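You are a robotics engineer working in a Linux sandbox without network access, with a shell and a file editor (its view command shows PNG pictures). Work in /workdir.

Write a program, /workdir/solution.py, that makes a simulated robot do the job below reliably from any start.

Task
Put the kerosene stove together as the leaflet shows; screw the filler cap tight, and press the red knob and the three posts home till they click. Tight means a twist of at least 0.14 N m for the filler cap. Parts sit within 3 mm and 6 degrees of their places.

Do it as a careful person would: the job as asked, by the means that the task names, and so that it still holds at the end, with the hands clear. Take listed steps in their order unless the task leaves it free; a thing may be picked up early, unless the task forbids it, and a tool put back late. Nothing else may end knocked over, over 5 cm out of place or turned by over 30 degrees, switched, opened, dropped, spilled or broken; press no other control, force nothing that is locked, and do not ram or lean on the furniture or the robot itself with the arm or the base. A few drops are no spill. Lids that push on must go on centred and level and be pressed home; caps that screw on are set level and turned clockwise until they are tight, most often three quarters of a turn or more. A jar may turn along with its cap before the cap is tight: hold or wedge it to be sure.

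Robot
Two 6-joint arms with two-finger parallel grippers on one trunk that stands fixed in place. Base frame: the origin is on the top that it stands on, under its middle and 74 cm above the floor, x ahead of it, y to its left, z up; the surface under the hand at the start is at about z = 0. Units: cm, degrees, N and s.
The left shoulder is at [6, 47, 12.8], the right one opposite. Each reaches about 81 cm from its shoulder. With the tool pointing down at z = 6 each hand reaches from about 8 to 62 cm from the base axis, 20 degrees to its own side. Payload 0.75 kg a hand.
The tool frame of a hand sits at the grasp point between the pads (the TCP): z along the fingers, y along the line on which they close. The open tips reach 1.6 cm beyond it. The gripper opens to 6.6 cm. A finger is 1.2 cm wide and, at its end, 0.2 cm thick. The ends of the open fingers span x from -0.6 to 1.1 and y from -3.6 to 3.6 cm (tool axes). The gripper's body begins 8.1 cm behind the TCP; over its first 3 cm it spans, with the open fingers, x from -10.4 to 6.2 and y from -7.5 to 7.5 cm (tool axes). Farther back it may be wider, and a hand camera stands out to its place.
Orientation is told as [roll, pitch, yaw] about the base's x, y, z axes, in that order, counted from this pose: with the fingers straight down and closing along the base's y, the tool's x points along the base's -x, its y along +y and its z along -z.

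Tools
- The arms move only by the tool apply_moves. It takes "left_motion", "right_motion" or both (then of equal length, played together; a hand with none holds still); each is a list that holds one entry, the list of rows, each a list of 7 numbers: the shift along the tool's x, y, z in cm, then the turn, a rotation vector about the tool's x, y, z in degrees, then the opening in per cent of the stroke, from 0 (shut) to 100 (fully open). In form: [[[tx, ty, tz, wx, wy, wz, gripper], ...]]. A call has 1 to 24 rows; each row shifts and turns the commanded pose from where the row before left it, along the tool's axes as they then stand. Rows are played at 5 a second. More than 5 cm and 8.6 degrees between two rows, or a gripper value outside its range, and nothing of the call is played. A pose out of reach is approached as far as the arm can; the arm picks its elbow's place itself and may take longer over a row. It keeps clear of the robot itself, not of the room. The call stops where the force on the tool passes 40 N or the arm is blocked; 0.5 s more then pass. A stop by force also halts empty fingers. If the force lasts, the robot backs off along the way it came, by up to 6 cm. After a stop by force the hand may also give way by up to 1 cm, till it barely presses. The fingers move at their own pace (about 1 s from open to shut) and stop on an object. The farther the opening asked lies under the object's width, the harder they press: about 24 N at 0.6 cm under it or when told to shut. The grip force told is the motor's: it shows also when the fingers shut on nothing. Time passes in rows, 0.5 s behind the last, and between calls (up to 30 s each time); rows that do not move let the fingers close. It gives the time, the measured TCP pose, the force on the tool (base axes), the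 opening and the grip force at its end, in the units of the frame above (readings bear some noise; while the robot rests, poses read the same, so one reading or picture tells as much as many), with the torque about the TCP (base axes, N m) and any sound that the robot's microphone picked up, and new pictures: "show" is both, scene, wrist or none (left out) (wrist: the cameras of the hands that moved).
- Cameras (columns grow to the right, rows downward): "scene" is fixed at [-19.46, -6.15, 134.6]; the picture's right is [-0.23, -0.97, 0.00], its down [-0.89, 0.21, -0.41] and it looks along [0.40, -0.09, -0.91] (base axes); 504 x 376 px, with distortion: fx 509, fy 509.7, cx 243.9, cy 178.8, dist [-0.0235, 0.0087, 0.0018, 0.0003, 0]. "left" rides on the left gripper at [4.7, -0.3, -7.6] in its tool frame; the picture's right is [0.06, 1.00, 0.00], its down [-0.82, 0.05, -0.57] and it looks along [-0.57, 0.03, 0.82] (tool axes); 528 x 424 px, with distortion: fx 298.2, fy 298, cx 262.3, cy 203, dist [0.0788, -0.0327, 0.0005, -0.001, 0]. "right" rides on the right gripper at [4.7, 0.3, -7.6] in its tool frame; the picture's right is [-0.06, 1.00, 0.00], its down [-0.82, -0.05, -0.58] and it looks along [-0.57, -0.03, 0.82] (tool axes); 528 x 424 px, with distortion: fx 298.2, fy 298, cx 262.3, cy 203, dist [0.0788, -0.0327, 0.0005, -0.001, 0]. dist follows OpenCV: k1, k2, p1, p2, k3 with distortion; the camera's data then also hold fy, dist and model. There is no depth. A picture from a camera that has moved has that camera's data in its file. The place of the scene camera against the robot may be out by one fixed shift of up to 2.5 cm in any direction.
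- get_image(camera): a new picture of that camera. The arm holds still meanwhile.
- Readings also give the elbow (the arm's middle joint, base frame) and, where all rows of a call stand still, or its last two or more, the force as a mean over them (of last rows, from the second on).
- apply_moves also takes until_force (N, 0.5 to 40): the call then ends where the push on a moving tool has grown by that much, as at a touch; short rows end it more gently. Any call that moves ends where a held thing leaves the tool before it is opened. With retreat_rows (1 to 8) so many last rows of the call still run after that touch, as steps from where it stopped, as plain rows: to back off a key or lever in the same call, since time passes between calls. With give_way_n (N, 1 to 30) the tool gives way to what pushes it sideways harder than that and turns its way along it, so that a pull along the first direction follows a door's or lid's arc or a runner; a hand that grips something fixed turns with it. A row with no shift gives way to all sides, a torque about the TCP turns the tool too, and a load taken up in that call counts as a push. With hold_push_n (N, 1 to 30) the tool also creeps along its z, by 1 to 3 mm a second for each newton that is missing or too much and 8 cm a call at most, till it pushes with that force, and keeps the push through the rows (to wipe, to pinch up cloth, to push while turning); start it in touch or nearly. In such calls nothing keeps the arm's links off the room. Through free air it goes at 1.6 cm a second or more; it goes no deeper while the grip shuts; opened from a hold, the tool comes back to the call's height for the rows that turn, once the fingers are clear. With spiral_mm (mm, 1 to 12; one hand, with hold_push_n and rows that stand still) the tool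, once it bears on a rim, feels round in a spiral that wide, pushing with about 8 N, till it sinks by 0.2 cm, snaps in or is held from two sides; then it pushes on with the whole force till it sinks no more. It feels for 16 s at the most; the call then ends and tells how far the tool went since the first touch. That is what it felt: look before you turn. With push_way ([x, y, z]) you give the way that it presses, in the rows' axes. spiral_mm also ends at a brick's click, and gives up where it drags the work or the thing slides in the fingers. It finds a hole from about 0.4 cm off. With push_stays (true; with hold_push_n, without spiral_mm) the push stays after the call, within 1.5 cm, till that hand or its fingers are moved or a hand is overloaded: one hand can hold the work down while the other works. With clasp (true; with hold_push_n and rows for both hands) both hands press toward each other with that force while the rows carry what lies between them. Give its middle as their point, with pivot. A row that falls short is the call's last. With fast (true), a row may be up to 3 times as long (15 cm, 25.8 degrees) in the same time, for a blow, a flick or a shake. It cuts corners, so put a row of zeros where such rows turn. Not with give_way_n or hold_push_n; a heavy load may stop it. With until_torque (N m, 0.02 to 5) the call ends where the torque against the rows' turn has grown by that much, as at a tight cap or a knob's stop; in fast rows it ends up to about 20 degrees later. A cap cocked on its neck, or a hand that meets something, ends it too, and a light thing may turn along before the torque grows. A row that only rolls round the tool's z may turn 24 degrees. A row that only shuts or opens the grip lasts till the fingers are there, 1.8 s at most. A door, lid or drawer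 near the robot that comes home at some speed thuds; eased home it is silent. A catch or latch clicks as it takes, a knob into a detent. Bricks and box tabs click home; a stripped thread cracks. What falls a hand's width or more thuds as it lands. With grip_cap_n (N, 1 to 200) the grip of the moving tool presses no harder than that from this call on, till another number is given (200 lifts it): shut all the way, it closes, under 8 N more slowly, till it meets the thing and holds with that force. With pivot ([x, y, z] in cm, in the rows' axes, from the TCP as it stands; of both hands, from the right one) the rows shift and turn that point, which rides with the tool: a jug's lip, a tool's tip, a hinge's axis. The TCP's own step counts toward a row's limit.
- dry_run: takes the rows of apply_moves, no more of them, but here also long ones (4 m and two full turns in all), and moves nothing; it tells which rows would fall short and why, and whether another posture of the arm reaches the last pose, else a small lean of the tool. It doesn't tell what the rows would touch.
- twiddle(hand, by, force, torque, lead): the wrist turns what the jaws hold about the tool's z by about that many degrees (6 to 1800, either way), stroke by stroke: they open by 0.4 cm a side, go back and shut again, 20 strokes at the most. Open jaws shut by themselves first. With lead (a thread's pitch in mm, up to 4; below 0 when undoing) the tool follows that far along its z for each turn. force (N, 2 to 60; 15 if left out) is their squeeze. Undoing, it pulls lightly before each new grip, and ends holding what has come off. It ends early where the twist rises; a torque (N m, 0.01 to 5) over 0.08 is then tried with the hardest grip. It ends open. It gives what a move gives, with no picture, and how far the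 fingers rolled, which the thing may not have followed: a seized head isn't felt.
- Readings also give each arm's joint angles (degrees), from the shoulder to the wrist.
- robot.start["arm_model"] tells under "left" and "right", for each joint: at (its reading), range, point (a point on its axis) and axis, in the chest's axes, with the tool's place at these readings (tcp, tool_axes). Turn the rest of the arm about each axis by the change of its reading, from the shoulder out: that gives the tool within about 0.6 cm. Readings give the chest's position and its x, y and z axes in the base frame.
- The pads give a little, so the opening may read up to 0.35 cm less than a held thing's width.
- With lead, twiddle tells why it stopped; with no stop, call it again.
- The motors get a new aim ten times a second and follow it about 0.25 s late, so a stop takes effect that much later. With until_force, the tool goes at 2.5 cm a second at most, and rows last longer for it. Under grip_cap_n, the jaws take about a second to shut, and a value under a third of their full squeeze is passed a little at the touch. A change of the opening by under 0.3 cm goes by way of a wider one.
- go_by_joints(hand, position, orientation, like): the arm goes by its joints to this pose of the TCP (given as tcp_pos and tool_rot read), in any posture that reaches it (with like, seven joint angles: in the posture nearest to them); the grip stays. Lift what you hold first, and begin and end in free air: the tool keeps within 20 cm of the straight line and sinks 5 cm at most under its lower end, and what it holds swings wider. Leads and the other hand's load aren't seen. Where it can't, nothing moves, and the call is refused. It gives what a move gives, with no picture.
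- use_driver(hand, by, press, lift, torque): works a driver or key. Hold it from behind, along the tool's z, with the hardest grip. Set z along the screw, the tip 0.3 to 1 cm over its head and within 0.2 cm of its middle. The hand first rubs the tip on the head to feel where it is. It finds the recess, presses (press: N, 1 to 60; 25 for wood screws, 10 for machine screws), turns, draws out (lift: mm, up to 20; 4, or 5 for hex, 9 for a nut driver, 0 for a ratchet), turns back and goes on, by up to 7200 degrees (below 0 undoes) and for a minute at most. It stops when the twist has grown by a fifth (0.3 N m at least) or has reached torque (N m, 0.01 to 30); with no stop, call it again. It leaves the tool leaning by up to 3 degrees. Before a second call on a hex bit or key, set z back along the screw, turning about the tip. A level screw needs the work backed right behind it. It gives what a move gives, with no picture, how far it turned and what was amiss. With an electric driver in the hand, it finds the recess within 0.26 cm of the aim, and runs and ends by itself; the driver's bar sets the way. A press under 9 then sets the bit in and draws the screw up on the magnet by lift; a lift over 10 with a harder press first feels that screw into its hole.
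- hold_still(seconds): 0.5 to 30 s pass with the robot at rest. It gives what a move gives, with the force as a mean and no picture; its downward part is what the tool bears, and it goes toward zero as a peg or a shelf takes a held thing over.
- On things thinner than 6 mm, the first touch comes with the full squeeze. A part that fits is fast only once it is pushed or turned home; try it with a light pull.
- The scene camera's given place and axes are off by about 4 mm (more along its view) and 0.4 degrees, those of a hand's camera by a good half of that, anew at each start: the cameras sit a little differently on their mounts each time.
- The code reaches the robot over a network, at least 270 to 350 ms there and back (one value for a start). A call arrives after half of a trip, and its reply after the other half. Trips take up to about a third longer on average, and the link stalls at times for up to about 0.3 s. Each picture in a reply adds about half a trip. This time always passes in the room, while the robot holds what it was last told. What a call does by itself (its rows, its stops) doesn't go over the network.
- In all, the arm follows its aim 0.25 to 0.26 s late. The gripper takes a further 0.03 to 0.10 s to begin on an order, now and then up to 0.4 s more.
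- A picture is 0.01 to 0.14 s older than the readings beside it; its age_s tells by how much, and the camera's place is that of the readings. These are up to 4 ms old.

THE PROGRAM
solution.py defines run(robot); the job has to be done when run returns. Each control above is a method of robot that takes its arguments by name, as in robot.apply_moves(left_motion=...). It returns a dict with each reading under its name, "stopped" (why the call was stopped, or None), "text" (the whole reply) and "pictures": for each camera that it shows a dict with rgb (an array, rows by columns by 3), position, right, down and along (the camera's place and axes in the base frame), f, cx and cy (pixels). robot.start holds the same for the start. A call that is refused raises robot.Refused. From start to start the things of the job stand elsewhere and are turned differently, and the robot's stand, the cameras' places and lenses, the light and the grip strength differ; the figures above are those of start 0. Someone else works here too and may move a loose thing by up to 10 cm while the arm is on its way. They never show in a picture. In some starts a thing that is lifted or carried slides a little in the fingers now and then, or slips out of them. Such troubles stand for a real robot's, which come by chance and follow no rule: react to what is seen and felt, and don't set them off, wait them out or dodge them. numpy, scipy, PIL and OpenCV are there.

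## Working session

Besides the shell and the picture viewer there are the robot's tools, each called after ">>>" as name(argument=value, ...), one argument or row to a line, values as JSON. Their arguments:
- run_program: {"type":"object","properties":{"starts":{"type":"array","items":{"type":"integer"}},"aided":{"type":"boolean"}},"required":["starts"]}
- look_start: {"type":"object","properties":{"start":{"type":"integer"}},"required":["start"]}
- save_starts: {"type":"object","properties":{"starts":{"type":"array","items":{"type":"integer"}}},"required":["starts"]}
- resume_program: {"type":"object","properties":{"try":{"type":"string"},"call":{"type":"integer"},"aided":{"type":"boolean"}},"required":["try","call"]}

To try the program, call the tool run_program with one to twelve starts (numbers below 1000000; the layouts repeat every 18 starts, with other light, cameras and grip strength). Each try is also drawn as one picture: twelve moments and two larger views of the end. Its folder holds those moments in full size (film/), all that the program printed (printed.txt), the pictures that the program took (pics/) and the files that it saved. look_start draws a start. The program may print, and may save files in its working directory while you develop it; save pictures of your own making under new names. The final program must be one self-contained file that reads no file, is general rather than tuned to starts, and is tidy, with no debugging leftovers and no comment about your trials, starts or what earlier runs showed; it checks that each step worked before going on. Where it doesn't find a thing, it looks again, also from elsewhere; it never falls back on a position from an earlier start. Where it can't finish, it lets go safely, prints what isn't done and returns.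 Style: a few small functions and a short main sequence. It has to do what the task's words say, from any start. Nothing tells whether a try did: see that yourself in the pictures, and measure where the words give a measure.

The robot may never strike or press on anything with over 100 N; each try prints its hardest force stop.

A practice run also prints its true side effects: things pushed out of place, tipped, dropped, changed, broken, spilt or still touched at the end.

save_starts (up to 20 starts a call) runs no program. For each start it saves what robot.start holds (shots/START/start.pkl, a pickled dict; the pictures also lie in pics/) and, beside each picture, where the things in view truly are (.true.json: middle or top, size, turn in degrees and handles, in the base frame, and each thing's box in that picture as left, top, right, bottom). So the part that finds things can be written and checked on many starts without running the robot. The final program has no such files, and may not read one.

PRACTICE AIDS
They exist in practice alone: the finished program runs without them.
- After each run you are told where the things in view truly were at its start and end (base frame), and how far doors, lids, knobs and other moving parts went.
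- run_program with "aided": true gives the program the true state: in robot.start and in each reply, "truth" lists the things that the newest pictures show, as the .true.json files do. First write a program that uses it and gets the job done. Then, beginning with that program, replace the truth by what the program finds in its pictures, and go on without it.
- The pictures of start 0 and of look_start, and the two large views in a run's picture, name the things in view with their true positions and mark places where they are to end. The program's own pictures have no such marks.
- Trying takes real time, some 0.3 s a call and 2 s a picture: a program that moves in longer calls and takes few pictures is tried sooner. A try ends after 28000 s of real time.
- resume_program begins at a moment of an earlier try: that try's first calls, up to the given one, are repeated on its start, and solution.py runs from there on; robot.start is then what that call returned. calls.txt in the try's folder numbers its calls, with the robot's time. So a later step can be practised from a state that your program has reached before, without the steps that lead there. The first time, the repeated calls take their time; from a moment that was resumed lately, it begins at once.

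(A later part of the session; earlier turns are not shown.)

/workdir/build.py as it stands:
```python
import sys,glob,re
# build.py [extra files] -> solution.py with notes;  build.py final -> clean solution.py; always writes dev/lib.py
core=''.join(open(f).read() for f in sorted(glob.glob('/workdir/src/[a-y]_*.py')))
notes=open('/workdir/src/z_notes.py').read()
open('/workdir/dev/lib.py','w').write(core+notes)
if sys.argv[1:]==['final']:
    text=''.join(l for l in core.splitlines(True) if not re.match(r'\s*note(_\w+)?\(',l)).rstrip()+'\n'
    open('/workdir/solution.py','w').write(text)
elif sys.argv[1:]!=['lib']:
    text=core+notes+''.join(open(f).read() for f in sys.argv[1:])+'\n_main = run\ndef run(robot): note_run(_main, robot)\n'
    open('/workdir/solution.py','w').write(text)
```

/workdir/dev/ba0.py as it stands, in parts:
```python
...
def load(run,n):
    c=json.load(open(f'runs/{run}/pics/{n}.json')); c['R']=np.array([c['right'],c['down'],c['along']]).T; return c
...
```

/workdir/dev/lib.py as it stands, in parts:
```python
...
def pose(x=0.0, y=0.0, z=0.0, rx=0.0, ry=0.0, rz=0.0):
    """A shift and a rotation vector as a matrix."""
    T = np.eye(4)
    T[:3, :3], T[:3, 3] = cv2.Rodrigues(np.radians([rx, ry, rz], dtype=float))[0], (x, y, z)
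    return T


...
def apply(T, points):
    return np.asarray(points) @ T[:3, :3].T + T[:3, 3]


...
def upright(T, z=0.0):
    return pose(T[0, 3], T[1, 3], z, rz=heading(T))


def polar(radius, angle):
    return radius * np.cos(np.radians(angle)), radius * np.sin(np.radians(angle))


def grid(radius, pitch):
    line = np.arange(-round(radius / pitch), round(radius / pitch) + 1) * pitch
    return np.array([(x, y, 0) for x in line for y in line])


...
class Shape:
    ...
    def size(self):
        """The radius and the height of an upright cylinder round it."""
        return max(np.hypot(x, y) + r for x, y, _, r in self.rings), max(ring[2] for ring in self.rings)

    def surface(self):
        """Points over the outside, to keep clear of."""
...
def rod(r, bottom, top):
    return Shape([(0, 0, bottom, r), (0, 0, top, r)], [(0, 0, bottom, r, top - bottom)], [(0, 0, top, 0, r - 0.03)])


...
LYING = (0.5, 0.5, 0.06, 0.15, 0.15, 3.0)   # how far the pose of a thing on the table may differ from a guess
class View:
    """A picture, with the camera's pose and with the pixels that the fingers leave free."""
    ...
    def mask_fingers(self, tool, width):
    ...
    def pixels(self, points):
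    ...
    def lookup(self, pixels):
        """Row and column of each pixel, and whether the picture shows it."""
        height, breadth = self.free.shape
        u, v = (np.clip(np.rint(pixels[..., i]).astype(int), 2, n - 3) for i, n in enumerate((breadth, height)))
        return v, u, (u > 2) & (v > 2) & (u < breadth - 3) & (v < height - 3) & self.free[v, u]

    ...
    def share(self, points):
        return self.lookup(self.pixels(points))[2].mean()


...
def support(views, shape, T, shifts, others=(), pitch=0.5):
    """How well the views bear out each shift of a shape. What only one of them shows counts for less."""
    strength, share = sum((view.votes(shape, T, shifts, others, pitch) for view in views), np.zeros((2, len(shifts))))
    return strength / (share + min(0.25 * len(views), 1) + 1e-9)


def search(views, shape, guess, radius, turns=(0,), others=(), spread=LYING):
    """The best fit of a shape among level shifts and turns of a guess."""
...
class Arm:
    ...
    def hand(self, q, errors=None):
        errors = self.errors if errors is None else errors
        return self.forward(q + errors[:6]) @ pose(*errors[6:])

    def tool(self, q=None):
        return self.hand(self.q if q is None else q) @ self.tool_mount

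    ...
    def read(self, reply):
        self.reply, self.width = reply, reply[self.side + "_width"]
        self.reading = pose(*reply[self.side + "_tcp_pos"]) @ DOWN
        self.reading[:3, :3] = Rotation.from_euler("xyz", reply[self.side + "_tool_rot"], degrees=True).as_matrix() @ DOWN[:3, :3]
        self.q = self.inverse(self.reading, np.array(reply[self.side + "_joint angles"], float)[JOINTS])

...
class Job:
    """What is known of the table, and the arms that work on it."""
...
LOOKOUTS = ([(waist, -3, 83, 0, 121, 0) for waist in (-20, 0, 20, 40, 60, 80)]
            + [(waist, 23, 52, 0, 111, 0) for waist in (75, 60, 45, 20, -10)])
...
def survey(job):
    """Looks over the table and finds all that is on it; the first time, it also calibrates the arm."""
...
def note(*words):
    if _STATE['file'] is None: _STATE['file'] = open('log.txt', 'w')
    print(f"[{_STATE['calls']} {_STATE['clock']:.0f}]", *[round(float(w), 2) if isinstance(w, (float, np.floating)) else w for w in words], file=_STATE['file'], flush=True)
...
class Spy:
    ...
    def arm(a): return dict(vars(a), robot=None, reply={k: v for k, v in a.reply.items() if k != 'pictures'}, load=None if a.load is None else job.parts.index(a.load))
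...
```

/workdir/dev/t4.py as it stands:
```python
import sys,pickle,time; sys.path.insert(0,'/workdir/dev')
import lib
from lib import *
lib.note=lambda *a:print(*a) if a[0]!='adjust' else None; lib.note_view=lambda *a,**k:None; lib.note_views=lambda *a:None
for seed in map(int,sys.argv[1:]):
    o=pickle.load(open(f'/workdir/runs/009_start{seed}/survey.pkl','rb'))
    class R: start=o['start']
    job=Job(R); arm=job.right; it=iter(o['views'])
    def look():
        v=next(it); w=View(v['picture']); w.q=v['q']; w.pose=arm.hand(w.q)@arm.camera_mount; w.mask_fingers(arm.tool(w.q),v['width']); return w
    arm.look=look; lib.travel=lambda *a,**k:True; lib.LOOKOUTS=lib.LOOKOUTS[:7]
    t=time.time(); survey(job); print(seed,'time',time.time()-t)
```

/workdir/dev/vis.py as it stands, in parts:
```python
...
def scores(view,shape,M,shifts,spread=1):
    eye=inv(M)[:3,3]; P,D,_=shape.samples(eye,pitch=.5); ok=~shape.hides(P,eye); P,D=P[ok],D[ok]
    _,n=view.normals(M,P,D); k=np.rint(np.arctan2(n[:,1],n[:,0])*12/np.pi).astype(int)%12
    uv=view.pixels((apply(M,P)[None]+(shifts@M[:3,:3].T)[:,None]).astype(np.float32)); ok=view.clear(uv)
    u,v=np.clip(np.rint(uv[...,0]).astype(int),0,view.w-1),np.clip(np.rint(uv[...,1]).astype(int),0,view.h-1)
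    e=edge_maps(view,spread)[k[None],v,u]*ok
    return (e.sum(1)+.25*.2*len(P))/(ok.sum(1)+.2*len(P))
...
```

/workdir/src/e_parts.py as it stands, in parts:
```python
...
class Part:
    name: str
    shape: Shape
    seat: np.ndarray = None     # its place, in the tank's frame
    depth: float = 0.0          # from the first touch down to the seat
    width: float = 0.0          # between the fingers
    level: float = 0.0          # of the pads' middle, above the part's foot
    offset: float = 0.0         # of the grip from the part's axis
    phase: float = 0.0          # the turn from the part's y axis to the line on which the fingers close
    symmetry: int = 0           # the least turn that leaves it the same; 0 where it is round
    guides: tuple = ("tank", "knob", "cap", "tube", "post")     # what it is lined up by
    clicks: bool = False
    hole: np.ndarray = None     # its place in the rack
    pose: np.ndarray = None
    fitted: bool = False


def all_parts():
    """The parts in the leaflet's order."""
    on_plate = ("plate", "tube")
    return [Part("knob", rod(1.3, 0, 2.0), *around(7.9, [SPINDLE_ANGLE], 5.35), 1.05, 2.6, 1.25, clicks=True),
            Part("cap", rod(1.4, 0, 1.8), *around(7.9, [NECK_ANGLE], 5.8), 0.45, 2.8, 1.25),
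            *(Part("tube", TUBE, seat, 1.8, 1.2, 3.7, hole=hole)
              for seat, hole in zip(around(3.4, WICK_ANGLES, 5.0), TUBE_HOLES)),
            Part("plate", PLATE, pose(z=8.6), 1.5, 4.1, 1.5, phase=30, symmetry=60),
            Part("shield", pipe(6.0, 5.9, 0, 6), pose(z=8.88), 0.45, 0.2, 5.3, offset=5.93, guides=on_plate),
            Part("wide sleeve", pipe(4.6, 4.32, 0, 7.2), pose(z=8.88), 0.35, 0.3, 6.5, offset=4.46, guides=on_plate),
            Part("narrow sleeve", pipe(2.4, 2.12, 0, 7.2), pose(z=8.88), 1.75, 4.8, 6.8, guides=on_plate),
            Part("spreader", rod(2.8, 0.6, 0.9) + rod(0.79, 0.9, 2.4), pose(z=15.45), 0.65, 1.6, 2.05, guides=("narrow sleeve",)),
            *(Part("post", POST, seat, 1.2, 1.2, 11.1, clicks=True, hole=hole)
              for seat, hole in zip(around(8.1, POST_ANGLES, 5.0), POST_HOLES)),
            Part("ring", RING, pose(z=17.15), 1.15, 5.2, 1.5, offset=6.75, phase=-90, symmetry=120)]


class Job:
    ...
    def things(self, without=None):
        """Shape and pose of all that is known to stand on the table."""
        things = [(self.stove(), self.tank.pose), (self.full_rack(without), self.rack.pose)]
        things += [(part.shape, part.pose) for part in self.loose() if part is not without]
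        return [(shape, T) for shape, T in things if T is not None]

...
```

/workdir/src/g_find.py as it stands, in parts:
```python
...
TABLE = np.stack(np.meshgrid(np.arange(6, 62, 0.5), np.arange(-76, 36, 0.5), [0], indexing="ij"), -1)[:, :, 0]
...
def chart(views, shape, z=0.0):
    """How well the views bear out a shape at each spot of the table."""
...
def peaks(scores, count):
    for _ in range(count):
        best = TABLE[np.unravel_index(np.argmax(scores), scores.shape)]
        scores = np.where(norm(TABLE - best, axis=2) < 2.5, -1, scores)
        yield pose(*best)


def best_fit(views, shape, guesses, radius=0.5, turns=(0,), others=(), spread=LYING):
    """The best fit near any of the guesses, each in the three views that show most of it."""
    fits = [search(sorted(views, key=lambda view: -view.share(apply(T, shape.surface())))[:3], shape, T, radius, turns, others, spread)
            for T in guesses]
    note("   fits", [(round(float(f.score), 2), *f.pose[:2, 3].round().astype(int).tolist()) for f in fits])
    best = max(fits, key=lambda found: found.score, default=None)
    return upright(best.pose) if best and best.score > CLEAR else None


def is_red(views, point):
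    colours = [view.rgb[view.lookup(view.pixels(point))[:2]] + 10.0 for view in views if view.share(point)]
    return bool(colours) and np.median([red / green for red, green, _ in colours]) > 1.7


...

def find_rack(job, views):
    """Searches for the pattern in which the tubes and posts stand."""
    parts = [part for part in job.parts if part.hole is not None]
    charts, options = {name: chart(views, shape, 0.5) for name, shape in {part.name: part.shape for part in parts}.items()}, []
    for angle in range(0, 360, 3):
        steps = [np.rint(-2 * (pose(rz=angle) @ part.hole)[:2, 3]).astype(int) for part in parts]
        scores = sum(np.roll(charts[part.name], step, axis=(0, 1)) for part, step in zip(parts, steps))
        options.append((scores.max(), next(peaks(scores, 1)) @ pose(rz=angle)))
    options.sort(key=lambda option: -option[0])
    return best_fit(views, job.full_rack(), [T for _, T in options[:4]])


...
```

View /workdir/v/a.png

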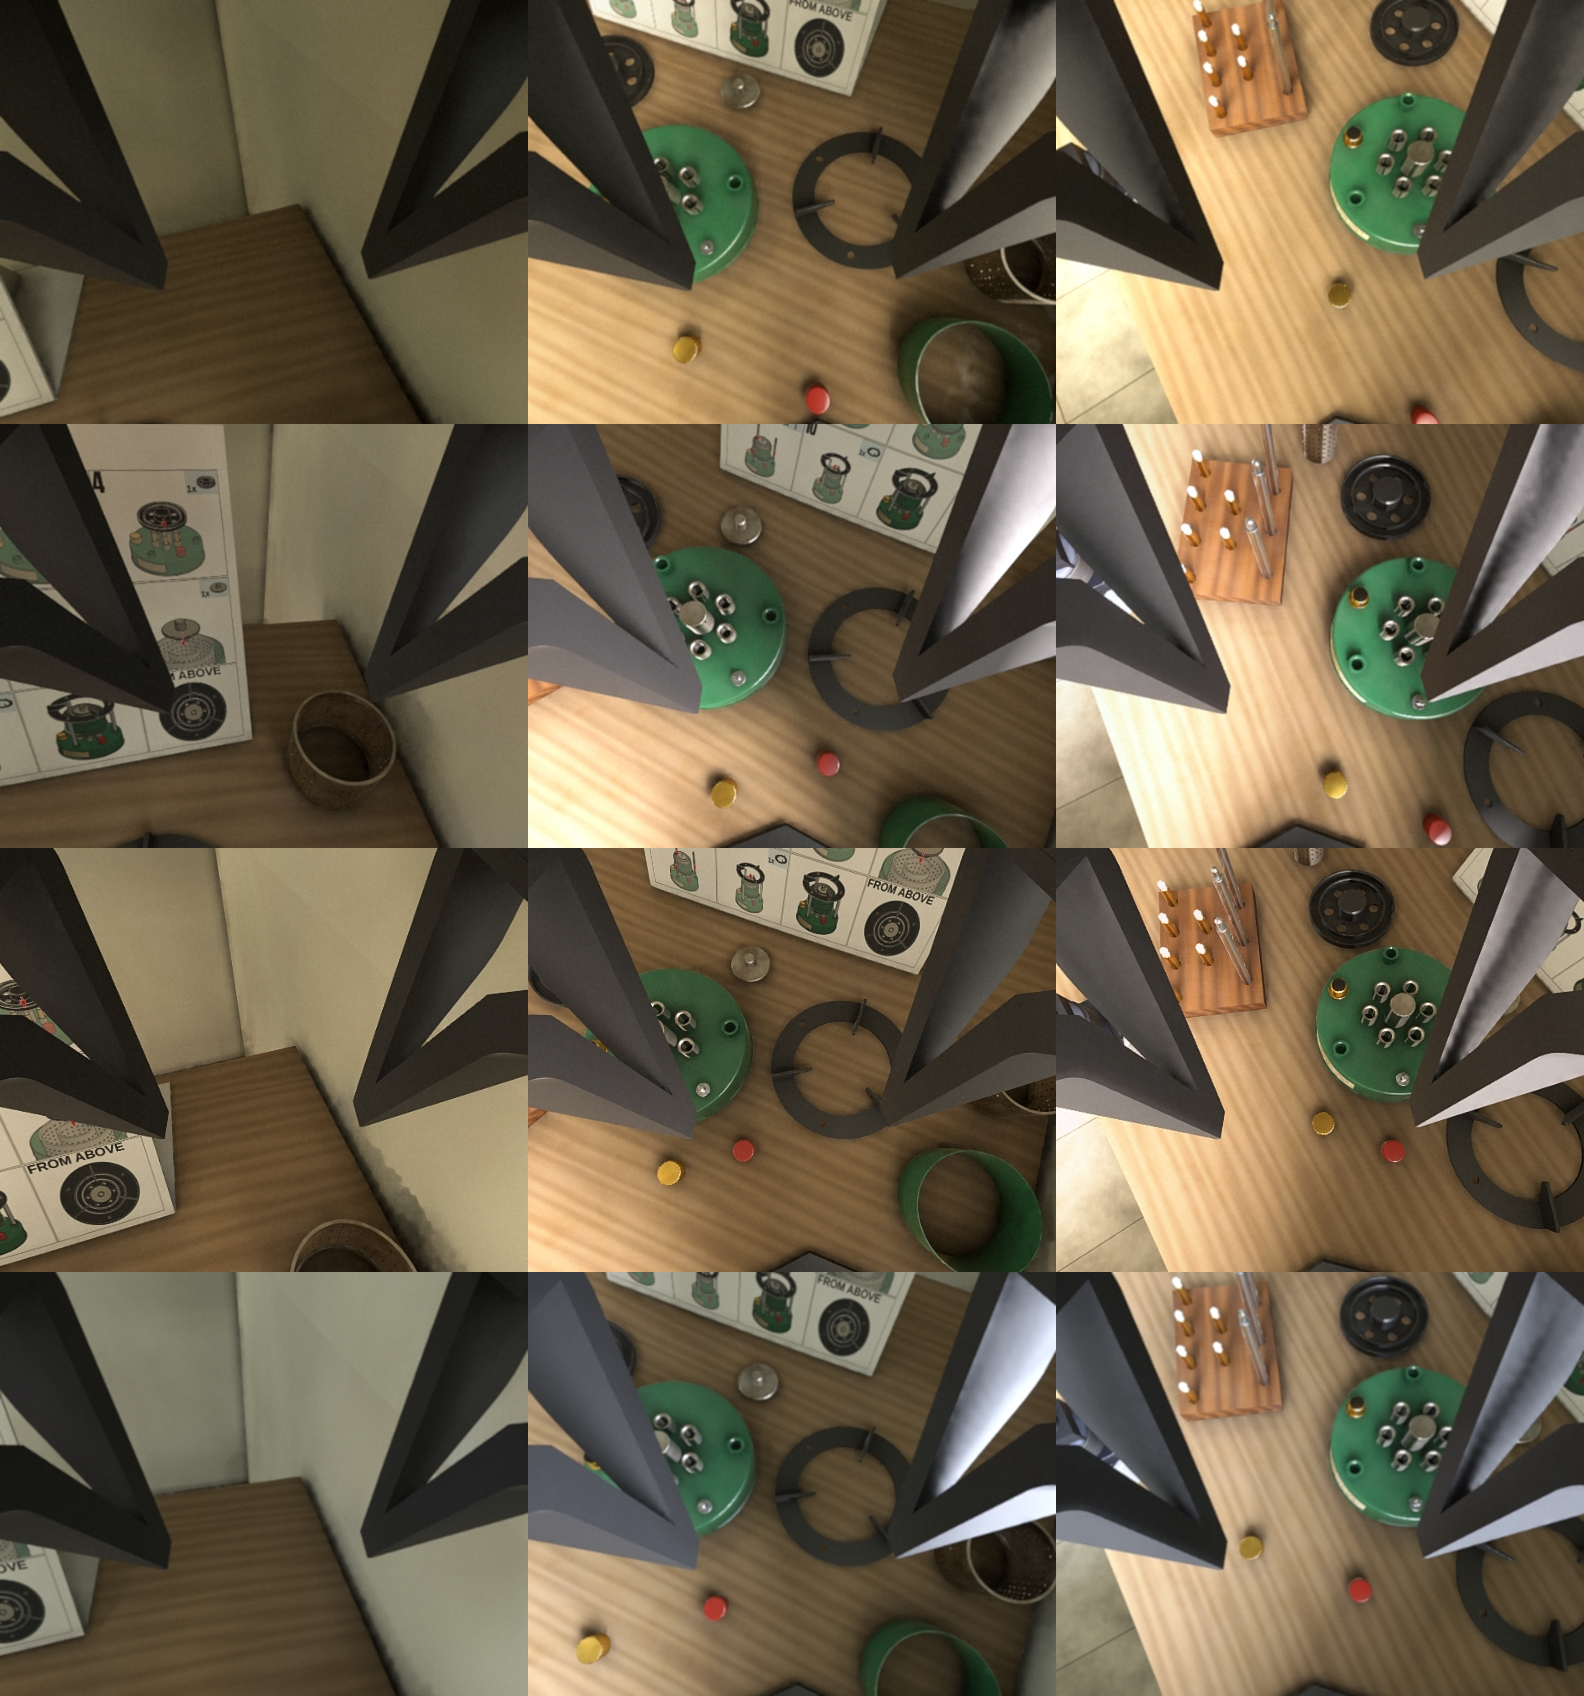

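```bash
cd /workdir/dev && cat > t8.py <<'EOF'
import sys,pickle,time; sys.path.insert(0,'/workdir/dev')
import lib
from lib import *
lib.note=lambda *a:None; lib.note_view=lambda *a,**k:None; lib.note_views=lambda *a:None
def tint(views, points):
    out=[]
    for view in views:
        v,u,shown=view.lookup(view.pixels(points))
        out+=list(np.diff(-np.log(view.rgb[v,u][shown]+10.0),axis=-1))
    return np.median(out,axis=0) if out else np.zeros(2)
orig=lib.best_fit
def spy(views, shape, guesses, radius=0.5, turns=(0,), others=(), spread=LYING):
    guesses=list(guesses)
    if len(guesses)>1 or shape.size()[0]<6 and guesses:
        r,top=shape.size(); res=[]
        for T in guesses:
            f=search(sorted(views, key=lambda view: -view.share(apply(T, shape.surface())))[:3], shape, T, radius, turns, others, spread)
            s=support(views,shape,f.pose,np.zeros((1,3)),others)[0]
            a=tint(views,apply(f.pose,grid(0.6,0.3)+(0,0,top))); b=tint(views,apply(f.pose,np.c_[np.transpose(polar(r+2,np.arange(0,360,15))),np.zeros(24)]))
            res.append((f.score*s,f"{f.score:.2f} {s:.2f} {f.pose[:2,3].round()} top{a} rnd{b}"))
        print(round(r,1),top); [print('    ',x) for _,x in sorted(res)[::-1][:3]]
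    return orig(views,shape,guesses,radius,turns,others,spread)
lib.best_fit=spy
for seed in map(int,sys.argv[1:]):
    o=pickle.load(open(f'/workdir/runs/009_start{seed}/survey.pkl','rb'))
    class R: start=o['start']
    job=Job(R); arm=job.right; it=iter(o['views'])
    def look():
        v=next(it); w=View(v['picture']); w.q=v['q']; w.pose=arm.hand(w.q)@arm.camera_mount; w.mask_fingers(arm.tool(w.q),v['width']); return w
    arm.look=look; lib.travel=lambda *a,**k:True; lib.LOOKOUTS=lib.LOOKOUTS[:7]
    t=time.time(); survey(job); print(seed,'time',time.time()-t)
EOF
(python3 t8.py 18 20 22 24 > /tmp/a.txt &  python3 t8.py 19 21 25 26 > /tmp/b.txt; wait); cat /tmp/a.txt /tmp/b.txt | awk '/^[0-9]/{p=($1<3)} p||/time/' | cut -c1-90
```

```text
2.8 2.4
     0.48 0.27 [ 51. -17.] top[0.09 0.27] rnd[0.22 0.39]
     0.39 0.29 [ 60. -26.] top[0.07 0.23] rnd[0.06 0.17]
     0.32 0.23 [58.  6.] top[0.03 0.22] rnd[0.07 0.18]
2.4 7.2
     0.51 0.19 [44. 15.] top[0.13 0.23] rnd[0.22 0.4 ]
     0.27 0.23 [ 60. -16.] top[0.06 0.21] rnd[0.06 0.18]
     0.29 0.16 [58. -8.] top[0.05 0.14] rnd[0.07 0.25]
1.4 1.8
     0.50 0.31 [ 17. -26.] top[0.25 0.94] rnd[0.2  0.38]
     0.34 0.25 [58. -7.] top[-0.1   0.27] rnd[0.06 0.25]
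     0.44 0.16 [ 10. -37.] top[0. 0.] rnd[0.22 0.4 ]
1.3 2.0
     0.58 0.40 [ 18. -42.] top[0.98 0.23] rnd[0.22 0.39]
     0.25 0.19 [ 59. -17.] top[-0.06  0.37] rnd[0.05 0.18]
18 time 25.108273029327393
2.8 2.4
     0.60 0.35 [ 47. -21.] top[0.1  0.22] rnd[0.2  0.35]
     0.42 0.30 [ 59. -50.] top[0.06 0.18] rnd[0.05 0.14]
     0.49 0.21 [ 13. -44.] top[0. 0.] rnd[0.21 0.3 ]
2.4 7.2
     0.50 0.24 [35.  7.] top[0.15 0.22] rnd[0.2  0.28]
     0.28 0.27 [ 59. -40.] top[0.05 0.14] rnd[0.05 0.13]
     0.45 0.12 [24. 21.] top[0. 0.] rnd[0.2  0.26]
1.4 1.8
     0.40 0.34 [28.  5.] top[0.39 0.46] rnd[0.21 0.28]
     0.35 0.37 [ 16. -35.] top[0.26 0.86] rnd[0.2  0.29]
     0.45 0.27 [ 60. -50.] top[0.06 0.18] rnd[0.04 0.13]
1.3 2.0
     0.47 0.48 [ 24. -45.] top[0.86 0.13] rnd[0.2  0.32]
20 time 24.85393786430359
2.8 2.4
     0.57 0.37 [ 48. -22.] top[0.12 0.27] rnd[0.24 0.4 ]
     0.39 0.32 [ 59. -38.] top[0.09 0.23] rnd[0.08 0.17]
     0.34 0.27 [ 58. -29.] top[-0.23  0.34] rnd[0.08 0.17]
2.4 7.2
     0.59 0.21 [39. 14.] top[0.15 0.22] rnd[0.24 0.37]
     0.32 0.29 [ 58. -29.] top[0.08 0.18] rnd[0.08 0.17]
     0.38 0.19 [36. 22.] top[0.15 0.2 ] rnd[0.24 0.36]
1.4 1.8
     0.67 0.52 [ 18. -24.] top[0.29 0.93] rnd[0.23 0.37]
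     0.41 0.26 [ 59. -38.] top[0.09 0.22] rnd[0.08 0.16]
     0.35 0.24 [56. -9.] top[-0.1   0.27] rnd[0.08 0.28]
1.3 2.0
     0.58 0.53 [ 24. -31.] top[0.94 0.23] rnd[0.24 0.4 ]
22 time 25.9677255153656
2.8 2.4
     0.59 0.36 [ 48. -25.] top[0.08 0.22] rnd[0.2  0.36]
     0.41 0.32 [ 60. -48.] top[0.05 0.19] rnd[0.03 0.13]
     0.33 0.28 [ 60. -38.] top[-0.27  0.29] rnd[0.04 0.13]
2.4 7.2
     0.37 0.29 [35.  7.] top[0.13 0.17] rnd[0.18 0.29]
     0.29 0.29 [ 60. -38.] top[0.04 0.13] rnd[0.03 0.13]
     0.26 0.26 [ 58. -48.] top[0.03 0.14] rnd[0.04 0.15]
1.4 1.8
     0.64 0.43 [ 14. -35.] top[0.23 0.88] rnd[0.18 0.3 ]
     0.48 0.23 [ 61. -49.] top[0.04 0.18] rnd[0.03 0.12]
     0.51 0.16 [24. 25.] top[0. 0.] rnd[0.18 0.28]
1.3 2.0
     0.58 0.44 [ 23. -51.] top[0.73 0.12] rnd[0.19 0.33]
24 time 28.01410484313965
2.8 2.4
     0.48 0.31 [ 48. -33.] top[0.13 0.25] rnd[0.25 0.39]
     0.34 0.29 [ 57. -39.] top[0.11 0.22] rnd[0.09 0.17]
     0.53 0.18 [ 13. -50.] top[0. 0.] rnd[0.24 0.36]
2.4 7.2
     0.45 0.25 [49.  3.] top[0.19 0.27] rnd[0.25 0.38]
     0.30 0.25 [ 57. -30.] top[0.08 0.16] rnd[0.09 0.17]
     0.38 0.16 [37. 20.] top[0.13 0.19] rnd[0.21 0.24]
1.4 1.8
     0.59 0.49 [ 14. -35.] top[0.29 0.9 ] rnd[0.26 0.39]
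     0.42 0.23 [ 57. -39.] top[0.1 0.2] rnd[0.09 0.16]
     0.45 0.15 [41. 28.] top[0.12 0.2 ] rnd[0.21 0.29]
1.3 2.0
     0.45 0.46 [ 19. -44.] top[0.87 0.17] rnd[0.25 0.39]
19 time 25.045262336730957
2.8 2.4
     0.47 0.40 [ 49. -15.] top[0.09 0.22] rnd[0.2  0.37]
     0.47 0.22 [41. 31.] top[0.04 0.09] rnd[0.21 0.36]
     0.29 0.27 [ 60. -34.] top[0.07 0.19] rnd[0.05 0.14]
2.4 7.2
     0.48 0.26 [44. 14.] top[0.15 0.23] rnd[0.21 0.36]
     0.45 0.24 [38. 22.] top[0.09 0.18] rnd[0.22 0.37]
     0.25 0.28 [ 59. -25.] top[0.05 0.17] rnd[0.04 0.18]
1.4 1.8
     0.59 0.57 [ 20. -35.] top[0.23 0.85] rnd[0.21 0.37]
     0.51 0.15 [41. 30.] top[0.09 0.19] rnd[0.19 0.32]
     0.32 0.22 [58. -5.] top[-0.13  0.24] rnd[0.1  0.25]
1.3 2.0
     0.53 0.53 [ 27. -40.] top[0.87 0.19] rnd[0.22 0.37]
21 time 24.44391417503357
2.8 2.4
     0.55 0.39 [ 49. -22.] top[0.04 0.17] rnd[0.16 0.34]
     0.40 0.29 [ 60. -31.] top[0.02 0.16] rnd[0.01 0.12]
     0.26 0.27 [58.  1.] top[-0.06  0.15] rnd[0.14 0.27]
2.4 7.2
     0.45 0.22 [40. 17.] top[0.03 0.02] rnd[0.16 0.23]
     0.26 0.22 [ 59. -22.] top[0.01 0.15] rnd[0.01 0.13]
     0.25 0.23 [ 58. -32.] top[0.  0.1] rnd[0.02 0.13]
1.4 1.8
     0.54 0.41 [ 10. -20.] top[0.2  0.78] rnd[0.14 0.22]
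     0.39 0.26 [58.  0.] top[-0.1   0.15] rnd[0.01 0.1 ]
     0.31 0.28 [ 59. -21.] top[-0.09  0.28] rnd[0.01 0.12]
1.3 2.0
     0.64 0.48 [ 20. -31.] top[1.02 0.18] rnd[0.17 0.27]
25 time 25.308034420013428
2.8 2.4
     0.54 0.34 [ 50. -26.] top[0.18 0.27] rnd[0.28 0.41]
     0.36 0.28 [ 60. -36.] top[0.14 0.24] rnd[0.12 0.18]
     0.32 0.18 [40. 27.] top[0.27 0.32] rnd[0.29 0.38]
2.4 7.2
     0.54 0.26 [42.  9.] top[0.22 0.2 ] rnd[0.29 0.38]
     0.30 0.24 [ 60. -27.] top[0.11 0.17] rnd[0.11 0.18]
     0.26 0.21 [ 58. -38.] top[0.13 0.19] rnd[0.13 0.22]
1.4 1.8
     0.66 0.54 [ 16. -30.] top[0.31 0.93] rnd[0.28 0.39]
     0.40 0.20 [ 60. -36.] top[0.14 0.23] rnd[0.11 0.18]
     0.42 0.17 [40. 25.] top[0.19 0.22] rnd[0.29 0.37]
1.3 2.0
     0.60 0.53 [ 27. -40.] top[0.97 0.22] rnd[0.26 0.38]
26 time 27.90934705734253
```

```bash
cd /workdir && python3 - <<'EOF'
import re
p='src/g_find.py'; s=open(p).read()
a=s.index('def is_red'); b=s.index('def find_rack')
s=s[:a]+'''def tint(views, points):
    """The usual colour at some points: the logarithms of red over green and of green over blue."""
    colours = [view.rgb[v, u][shown] for view in views for v, u, shown in [view.lookup(view.pixels(points))]]
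    return np.median(-np.diff(np.log(np.vstack([*colours, (0, 0, 0)]) + 10.0)), axis=0)


def find(job, views, part, shape):
    """Searches the whole table for a part of the right colour, with bare wood round it, where nothing else is known."""
    scores, (radius, top), wood = chart(views, shape), shape.size(), tint(views, TABLE[20:70:4, 30:170:4])
    for other, T in job.things(part) + [(rod(9, 0, 16), pose(*arm.points[0])) for arm in (job.right, job.left)]:
        scores[norm((TABLE - T[:3, 3])[..., :2], axis=2) < min(other.size()[0], 9) + 0.8 * radius] = -1
    guesses = [T for T in peaks(scores, 3 if radius > 6 else 10)
               if tint(views, apply(T, rod(radius + 2, 0, 0).surface()))[0] > wood[0] - 0.1
               and (not part.tint or norm(tint(views, apply(T, grid(0.6, 0.3) + (0, 0, top))) - wood - part.tint) < 0.3)]
    return best_fit(views, shape, guesses[:5], turns=range(0, part.symmetry or 1, 5), others=job.things(part))


'''+s[b:]
s=s.replace('''    note("   fits", [(round(float(f.score), 2), *f.pose[:2, 3].round().astype(int).tolist()) for f in fits])
    best = max(fits, key=lambda found: found.score, default=None)
''','''    note("   fits", [(round(float(f.score), 2), round(float(support(views, shape, f.pose, np.zeros((1, 3)), others)[0]), 2), *f.pose[:2, 3].round().astype(int).tolist()) for f in fits])
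    best = max(fits, key=lambda found: found.score * support(views, shape, found.pose, np.zeros((1, 3)), others)[0], default=None)
''')
open(p,'w').write(s)
p='src/e_parts.py'; s=open(p).read()
s=s.replace('''    clicks: bool = False
''','''    clicks: bool = False
    tint: tuple = None          # its colour against the table's, where that tells it apart
''')
s=s.replace('1.05, 2.6, 1.25, clicks=True)','1.05, 2.6, 1.25, clicks=True, tint=(0.68, -0.17))').replace('0.45, 2.8, 1.25),','0.45, 2.8, 1.25, tint=(0.04, 0.52)),')
open(p,'w').write(s)
EOF
python3 build.py lib && cd dev && (python3 t4.py 18 20 > /tmp/a.txt &  python3 t4.py 21 24 > /tmp/b.txt; wait); cat /tmp/a.txt /tmp/b.txt | cut -c1-150
```

```text
   fits [(0.54, 0.32, 34, -19)]
   fits [(0.53, 0.31, 32, -17)]
survey tank (array([ 32.49, -17.24]), 1)
   fits [(0.62, 0.42, 43, -39), (0.19, 0.2, 47, 5), (0.19, 0.16, 25, -56)]
survey ring (array([ 42.71, -39.  ]), 7)
   fits [(0.46, 0.22, 23, 9), (0.46, 0.22, 23, 9), (0.28, 0.12, 18, 11), (0.17, 0.08, 24, 8)]
survey rack (array([22.75,  9.05]), -19)
   fits [(0.47, 0.44, 47, 2), (0.22, 0.25, 26, -54), (0.26, 0.24, 62, -26)]
survey plate (array([47.3 ,  2.21]), 4)
   fits [(0.5, 0.45, 26, -55), (0.25, 0.29, 27, -53), (0.32, 0.21, 42, -58), (0.24, 0.25, 62, -26), (0.21, 0.23, 27, -56)]
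survey shield (array([ 26.2 , -54.98]), 0)
   fits [(0.56, 0.34, 41, -57), (0.2, 0.2, 57, -28), (0.2, 0.19, 59, -28), (0.2, 0.1, 61, 33), (0.17, 0.09, 59, 34)]
survey wide sleeve (array([ 40.6 , -57.42]), 0)
   fits [(0.2, 0.21, 18, -42), (0.48, 0.27, 51, -17), (0.16, 0.15, 17, -26), (0.38, 0.11, 40, 32)]
survey spreader (array([ 51.39, -17.22]), 0)
   fits [(0.28, 0.15, 36, 23), (0.51, 0.19, 44, 15), (0.12, 0.12, 17, -26), (0.29, 0.16, 58, -8), (0.23, 0.06, 13, -63)]
survey narrow sleeve (array([44.2 , 15.48]), 0)
   fits [(0.5, 0.31, 17, -26)]
survey cap (array([ 17.33, -25.76]), 0)
   fits [(0.58, 0.4, 18, -42)]
survey knob (array([ 18.26, -41.57]), 0)
18 time 19.557524919509888
   fits [(0.6, 0.33, 32, -23)]
   fits [(0.54, 0.29, 32, -24)]
survey tank (array([ 31.86, -24.17]), 0)
   fits [(0.5, 0.38, 39, -46), (0.21, 0.17, 17, -61), (0.22, 0.16, 19, -63)]
survey ring (array([ 38.81, -45.61]), -1)
   fits [(0.52, 0.26, 19, -1), (0.52, 0.26, 19, -1), (0.18, 0.11, 25, 0), (0.2, 0.11, 25, 0)]
survey rack (array([18.57, -0.54]), -32)
   fits [(0.5, 0.45, 40, -5), (0.22, 0.23, 20, -59)]
survey plate (array([40.1 , -4.52]), 57)
   fits [(0.52, 0.4, 20, -59), (0.24, 0.23, 21, -58), (0.24, 0.23, 23, -59), (0.22, 0.15, 18, -62), (0.25, 0.19, 53, -66)]
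survey shield (array([ 20.  , -59.45]), 0)
   fits [(0.62, 0.41, 52, -64), (0.35, 0.1, 23, 34), (0.39, 0.09, 23, 23), (0.19, 0.08, 12, -65), (0.25, 0.07, 25, 33)]
survey wide sleeve (array([ 52.46, -63.63]), 0)
   fits [(0.6, 0.35, 47, -21), (0.19, 0.23, 24, -45), (0.31, 0.09, 23, 25), (0.36, 0.13, 41, 26), (0.28, 0.13, 32, 26)]
survey spreader (array([ 47.05, -20.78]), 0)
   fits [(0.5, 0.24, 35, 7), (0.45, 0.12, 24, 21), (0.35, 0.08, 24, 25), (0.29, 0.13, 38, 18), (0.37, 0.1, 25, 33)]
survey narrow sleeve (array([35.36,  6.98]), 0)
   fits [(0.35, 0.37, 16, -35)]
survey cap None
   fits [(0.47, 0.48, 24, -45)]
survey knob (array([ 23.89, -44.65]), 0)
20 time 18.842095375061035
   fits [(0.56, 0.39, 33, -20)]
   fits [(0.49, 0.33, 34, -18)]
survey tank (array([ 33.62, -18.42]), -1)
   fits [(0.54, 0.39, 42, -40), (0.22, 0.15, 18, -58), (0.21, 0.2, 47, 4)]
survey ring (array([ 41.89, -39.72]), -1)
   fits [(0.44, 0.25, 29, 4), (0.45, 0.25, 29, 4), (0.26, 0.13, 20, 5), (0.18, 0.12, 27, 1)]
survey rack (array([29.05,  3.78]), -5)
   fits [(0.49, 0.42, 46, 0), (0.24, 0.22, 23, -57), (0.29, 0.26, 44, 1)]
survey plate (array([45.95,  0.43]), 0)
   fits [(0.47, 0.38, 22, -57), (0.25, 0.25, 24, -56), (0.28, 0.19, 45, -55), (0.26, 0.25, 24, -58), (0.25, 0.21, 62, -35)]
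survey shield (array([ 22.  , -56.91]), 0)
   fits [(0.52, 0.36, 43, -56), (0.21, 0.2, 59, -36), (0.16, 0.16, 57, -25), (0.48, 0.09, 23, 32)]
survey wide sleeve (array([ 42.74, -55.72]), 0)
   fits [(0.47, 0.4, 49, -15), (0.47, 0.22, 41, 31), (0.17, 0.21, 21, -36), (0.17, 0.21, 27, -40), (0.25, 0.04, 11, 24)]
survey spreader (array([ 48.91, -14.62]), 0)
   fits [(0.45, 0.24, 38, 22), (0.48, 0.26, 44, 14), (0.16, 0.19, 28, -40), (0.2, 0.19, 21, -34), (0.16, 0.03, 18, -50)]
survey narrow sleeve (array([44.28, 13.83]), 0)
   fits [(0.59, 0.57, 20, -35)]
survey cap (array([ 20.47, -35.03]), 0)
   fits [(0.53, 0.53, 27, -40)]
survey knob (array([ 27.3, -39.7]), 0)
21 time 20.72567629814148
   fits [(0.59, 0.4, 34, -28)]
   fits [(0.61, 0.33, 33, -28)]
survey tank (array([ 32.64, -27.73]), 0)
   fits [(0.62, 0.4, 41, -49), (0.22, 0.21, 18, -66), (0.17, 0.15, 19, -67)]
survey ring (array([ 40.65, -49.3 ]), 0)
   fits [(0.52, 0.28, 22, -6), (0.22, 0.15, 21, -1), (0.29, 0.14, 17, -7), (0.52, 0.28, 22, -6)]
survey rack (array([21.63, -6.24]), 3)
   fits [(0.52, 0.5, 42, -9), (0.22, 0.26, 21, -64), (0.18, 0.19, 19, -63)]
survey plate (array([41.68, -9.33]), 7)
   fits [(0.58, 0.42, 21, -64), (0.18, 0.17, 18, -67), (0.28, 0.24, 62, -48), (0.16, 0.18, 19, -63), (0.2, 0.27, 22, -62)]
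survey shield (array([ 20.67, -63.6 ]), 0)
   fits [(0.62, 0.24, 37, -67), (0.24, 0.18, 58, -49), (0.15, 0.14, 60, -58), (0.27, 0.1, 22, 23), (0.17, 0.09, 30, -69)]
survey wide sleeve (array([ 36.68, -66.75]), 0)
   fits [(0.59, 0.36, 48, -25), (0.21, 0.23, 15, -36), (0.16, 0.23, 23, -52), (0.42, 0.19, 40, 22), (0.43, 0.17, 40, 30)]
survey spreader (array([ 48.34, -25.45]), 0)
   fits [(0.37, 0.29, 35, 7), (0.19, 0.19, 15, -36), (0.32, 0.19, 36, 15), (0.15, 0.15, 24, -52), (0.27, 0.11, 28, -67)]
survey narrow sleeve (array([34.58,  6.56]), 0)
   fits [(0.64, 0.43, 14, -35)]
survey cap (array([ 14.33, -35.43]), 0)
   fits [(0.58, 0.44, 23, -51)]
survey knob (array([ 23.23, -51.35]), 0)
24 time 20.047048091888428
```

```bash
cd /workdir && python3 - <<'EOF'
p='src/g_find.py'; s=open(p).read()
a=s.index('    note("   fits"'); b=s.index('def tint')
s=s[:a]+'''    merits = [found.score * support(views, shape, found.pose, np.zeros((1, 3)), others)[0] for found in fits]
    note("   fits", [(round(float(f.score), 2), round(float(m), 3), *f.pose[:2, 3].round().astype(int).tolist()) for f, m in zip(fits, merits)])
    return upright(fits[np.argmax(merits)].pose) if max(merits, default=0) > 0.085 else None


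'''+s[b:]
open(p,'w').write(s)
EOF
python3 build.py && grep -n "heard" -r runs/008_start12/log.txt | head -3; python3 - <<'EOF'
import pickle
L=pickle.load(open('/workdir/runs/008_start12/log.pkl','rb'))
for e in L:
    if 'r' in e and 'snap' in e['r']['text']: print({k:v for k,v in e['r'].items() if k not in('truth','pictures')}); break
EOF
```

```text
679:[354 707]   >> apply_moves heard: thud
720:[373 744]   >> apply_moves heard: snap
{'stopped': None, 'text': "clock: 744.5\nleft_tcp_pos: [39.42, 46.89, 20.21]\nleft_tool_rot: [0.4, 1.1, 0.0]\nleft_force: [-0.2, -0.6, 0.3]\nleft_moment: [0.01, 0.04, -0.01]\nleft_width: 6.59\nleft_grip_force: 0.0\nleft_joint angles: [0.4, -3.8, 0.0, 99.5, -0.4, 85.5, 0.4]\nleft_elbow: [10.0, 47.0, 43.1]\nright_tcp_pos: [37.23, -34.87, 16.69]\nright_tool_rot: [2.7, -7.8, 22.5]\nright_force: [-4.7, -1.6, 14.3]\nright_moment: [-0.09, 0.24, 0.02]\nright_width: 1.07\nright_grip_force: 32.7\nright_joint angles: [19.3, -8.2, 0.0, 111.4, 3.4, 69.2, -4.4]\nright_elbow: [7.5, -46.49, 43.29]\nright joints allow a turn about the tool's z of: [180.0, -170.0]\nchest position: [0.01, -0.01, 12.8]\nchest axes: [[1.0, 0.0, 0.0002], [0.0, 1.0, -0.0001], [-0.0002, 0.0001, 1.0]]\nheard: snap", 'clock': 744.5, 'left_tcp_pos': [39.42, 46.89, 20.21], 'left_tool_rot': [0.4, 1.1, 0.0], 'left_force': [-0.2, -0.6, 0.3], 'left_moment': [0.01, 0.04, -0.01], 'left_width': 6.59, 'left_grip_force': 0.0, 'left_joint angles': [0.4, -3.8, 0.0, 99.5, -0.4, 85.5, 0.4], 'left_elbow': [10.0, 47.0, 43.1], 'right_tcp_pos': [37.23, -34.87, 16.69], 'right_tool_rot': [2.7, -7.8, 22.5], 'right_force': [-4.7, -1.6, 14.3], 'right_moment': [-0.09, 0.24, 0.02], 'right_width': 1.07, 'right_grip_force': 32.7, 'right_joint angles': [19.3, -8.2, 0.0, 111.4, 3.4, 69.2, -4.4], 'right_elbow':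 [7.5, -46.49, 43.29], "right joints allow a turn about the tool's z of": [180.0, -170.0], 'chest position': [0.01, -0.01, 12.8], 'chest axes': [[1.0, 0.0, 0.0002], [0.0, 1.0, -0.0001], [-0.0002, 0.0001, 1.0]], 'heard': 'snap'}
```

>>> run_program(
  starts=[30,33],
  aided=true,
)

```text
start 30: the program ran to its end; ended at 1048 s after 569 calls; force stops 0; side effects: none; picture: runs/010_start30/film.png
truly, at the start (base frame, cm): stove tank middle [33.0, -28.0, 4.3], turned -90.0 degrees; wick tube middle [15.4, -0.5, 3.1], turned 73.0 degrees; wick tube middle [14.0, -5.2, 3.1], turned 73.0 degrees; wick tube middle [12.5, -10.0, 3.1], turned 73.0 degrees; wick tube middle [19.7, -1.8, 3.1], turned 73.0 degrees; wick tube middle [18.3, -6.5, 3.1], turned 73.0 degrees; burner plate middle [43.3, -10.0, 1.0], turned -94.0 degrees; narrow sleeve middle [37.9, 3.1, 3.6], turned 126.0 degrees; wide sleeve middle [41.7, -68.2, 3.6], turned 106.0 degrees; heat shield middle [20.3, -63.4, 3.0], turned 87.0 degrees; flame spreader middle [50.0, -33.9, 1.2], turned 91.0 degrees; pot ring middle [43.0, -50.3, 1.2], turned -88.0 degrees; steel post middle [25.5, 0.2, 7.2], turned 73.0 degrees; steel post middle [23.8, -5.6, 7.2], turned 73.0 degrees; steel post middle [22.0, -11.3, 7.2], turned 73.0 degrees; filler cap middle [22.1, -45.6, 0.9], turned 111.0 degrees
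truly, at the end (base frame, cm): stove tank middle [33.0, -27.8, 4.3], turned -91.0 degrees; burner plate middle [32.9, -27.7, 9.6], turned -151.0 degrees; narrow sleeve middle [32.9, -27.8, 12.5], turned 49.0 degrees; wide sleeve middle [33.0, -27.8, 12.5], turned 120.0 degrees; heat shield middle [32.9, -27.7, 11.9], turned 172.0 degrees; flame spreader middle [32.9, -27.8, 16.6], turned 62.0 degrees; pot ring middle [33.0, -27.7, 18.4], turned 30.0 degrees; steel post middle [37.0, -34.9, 11.7], turned 119.0 degrees; steel post middle [24.9, -27.8, 11.7], turned 0.0 degrees; steel post middle [37.1, -20.9, 11.7], turned 28.0 degrees; filler cap middle [29.1, -21.0, 6.2], turned 140.0 degrees; cinnamon cup middle [40.7, 37.5, 2.0], turned 90.0 degrees; round spice box middle [33.5, 54.0, 1.8], turned -90.0 degrees; coriander cup middle [32.3, 37.2, 2.0], turned 90.0 degrees; chilli cup middle [24.0, 38.0, 2.0], turned 90.0 degrees; cardamom cup middle [32.7, 29.2, 2.0], turned 90.0 degrees

start 33: the program ran to its end; ended at 1066 s after 587 calls; force stops 0; side effects: none; picture: runs/010_start33/film.png
truly, at the start (base frame, cm): stove tank middle [33.0, -18.0, 4.3], turned -90.0 degrees; wick tube middle [23.1, 13.9, 3.1], turned 73.0 degrees; wick tube middle [21.6, 9.1, 3.1], turned 73.0 degrees; wick tube middle [20.1, 4.3, 3.1], turned 73.0 degrees; wick tube middle [18.6, -0.4, 3.1], turned 73.0 degrees; wick tube middle [25.9, 7.8, 3.1], turned 73.0 degrees; wick tube middle [24.4, 3.0, 3.1], turned 73.0 degrees; burner plate middle [43.8, 1.4, 1.0], turned -90.0 degrees; narrow sleeve middle [41.2, 12.5, 3.6], turned 93.0 degrees; wide sleeve middle [55.7, -49.4, 3.6], turned 72.0 degrees; heat shield middle [27.9, -57.9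, 3.0], turned 94.0 degrees; flame spreader middle [50.5, -20.8, 1.2], turned 106.0 degrees; pot ring middle [37.8, -39.5, 1.2], turned -90.0 degrees; steel post middle [31.7, 9.6, 7.2], turned 73.0 degrees; steel post middle [29.9, 3.9, 7.2], turned 73.0 degrees; steel post middle [28.2, -1.8, 7.2], turned 73.0 degrees
truly, at the end (base frame, cm): stove tank middle [33.0, -18.0, 4.3], turned -90.0 degrees; wick tube middle [32.9, -14.6, 7.6], turned -79.0 degrees; burner plate middle [32.9, -18.0, 9.6], turned -151.0 degrees; narrow sleeve middle [33.0, -18.0, 12.5], turned 32.0 degrees; wide sleeve middle [32.9, -18.0, 12.5], turned 137.0 degrees; heat shield middle [32.9, -18.0, 11.9], turned 153.0 degrees; flame spreader middle [33.0, -18.0, 16.6], turned 135.0 degrees; pot ring middle [37.8, -39.5, 1.2], turned -90.0 degrees; steel post middle [31.4, 9.2, 7.2], turned 75.0 degrees; steel post middle [29.8, 3.4, 7.2], turned 75.0 degrees; steel post middle [28.2, -2.4, 7.2], turned 75.0 degrees; filler cap middle [29.0, -11.1, 6.2], turned 77.0 degrees; wick knob middle [29.0, -24.8, 6.4], turned 104.0 degrees; cup lid middle [40.5, 31.1, 0.6], turned 90.0 degrees; turmeric cup middle [32.1, 31.2, 2.0], turned 90.0 degrees; cup lid middle [41.0, 39.3, 0.6], turned 90.0 degrees
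Stopped: the spreader is not where it was. Not fitted: spreader, post, post, post, ring.
```

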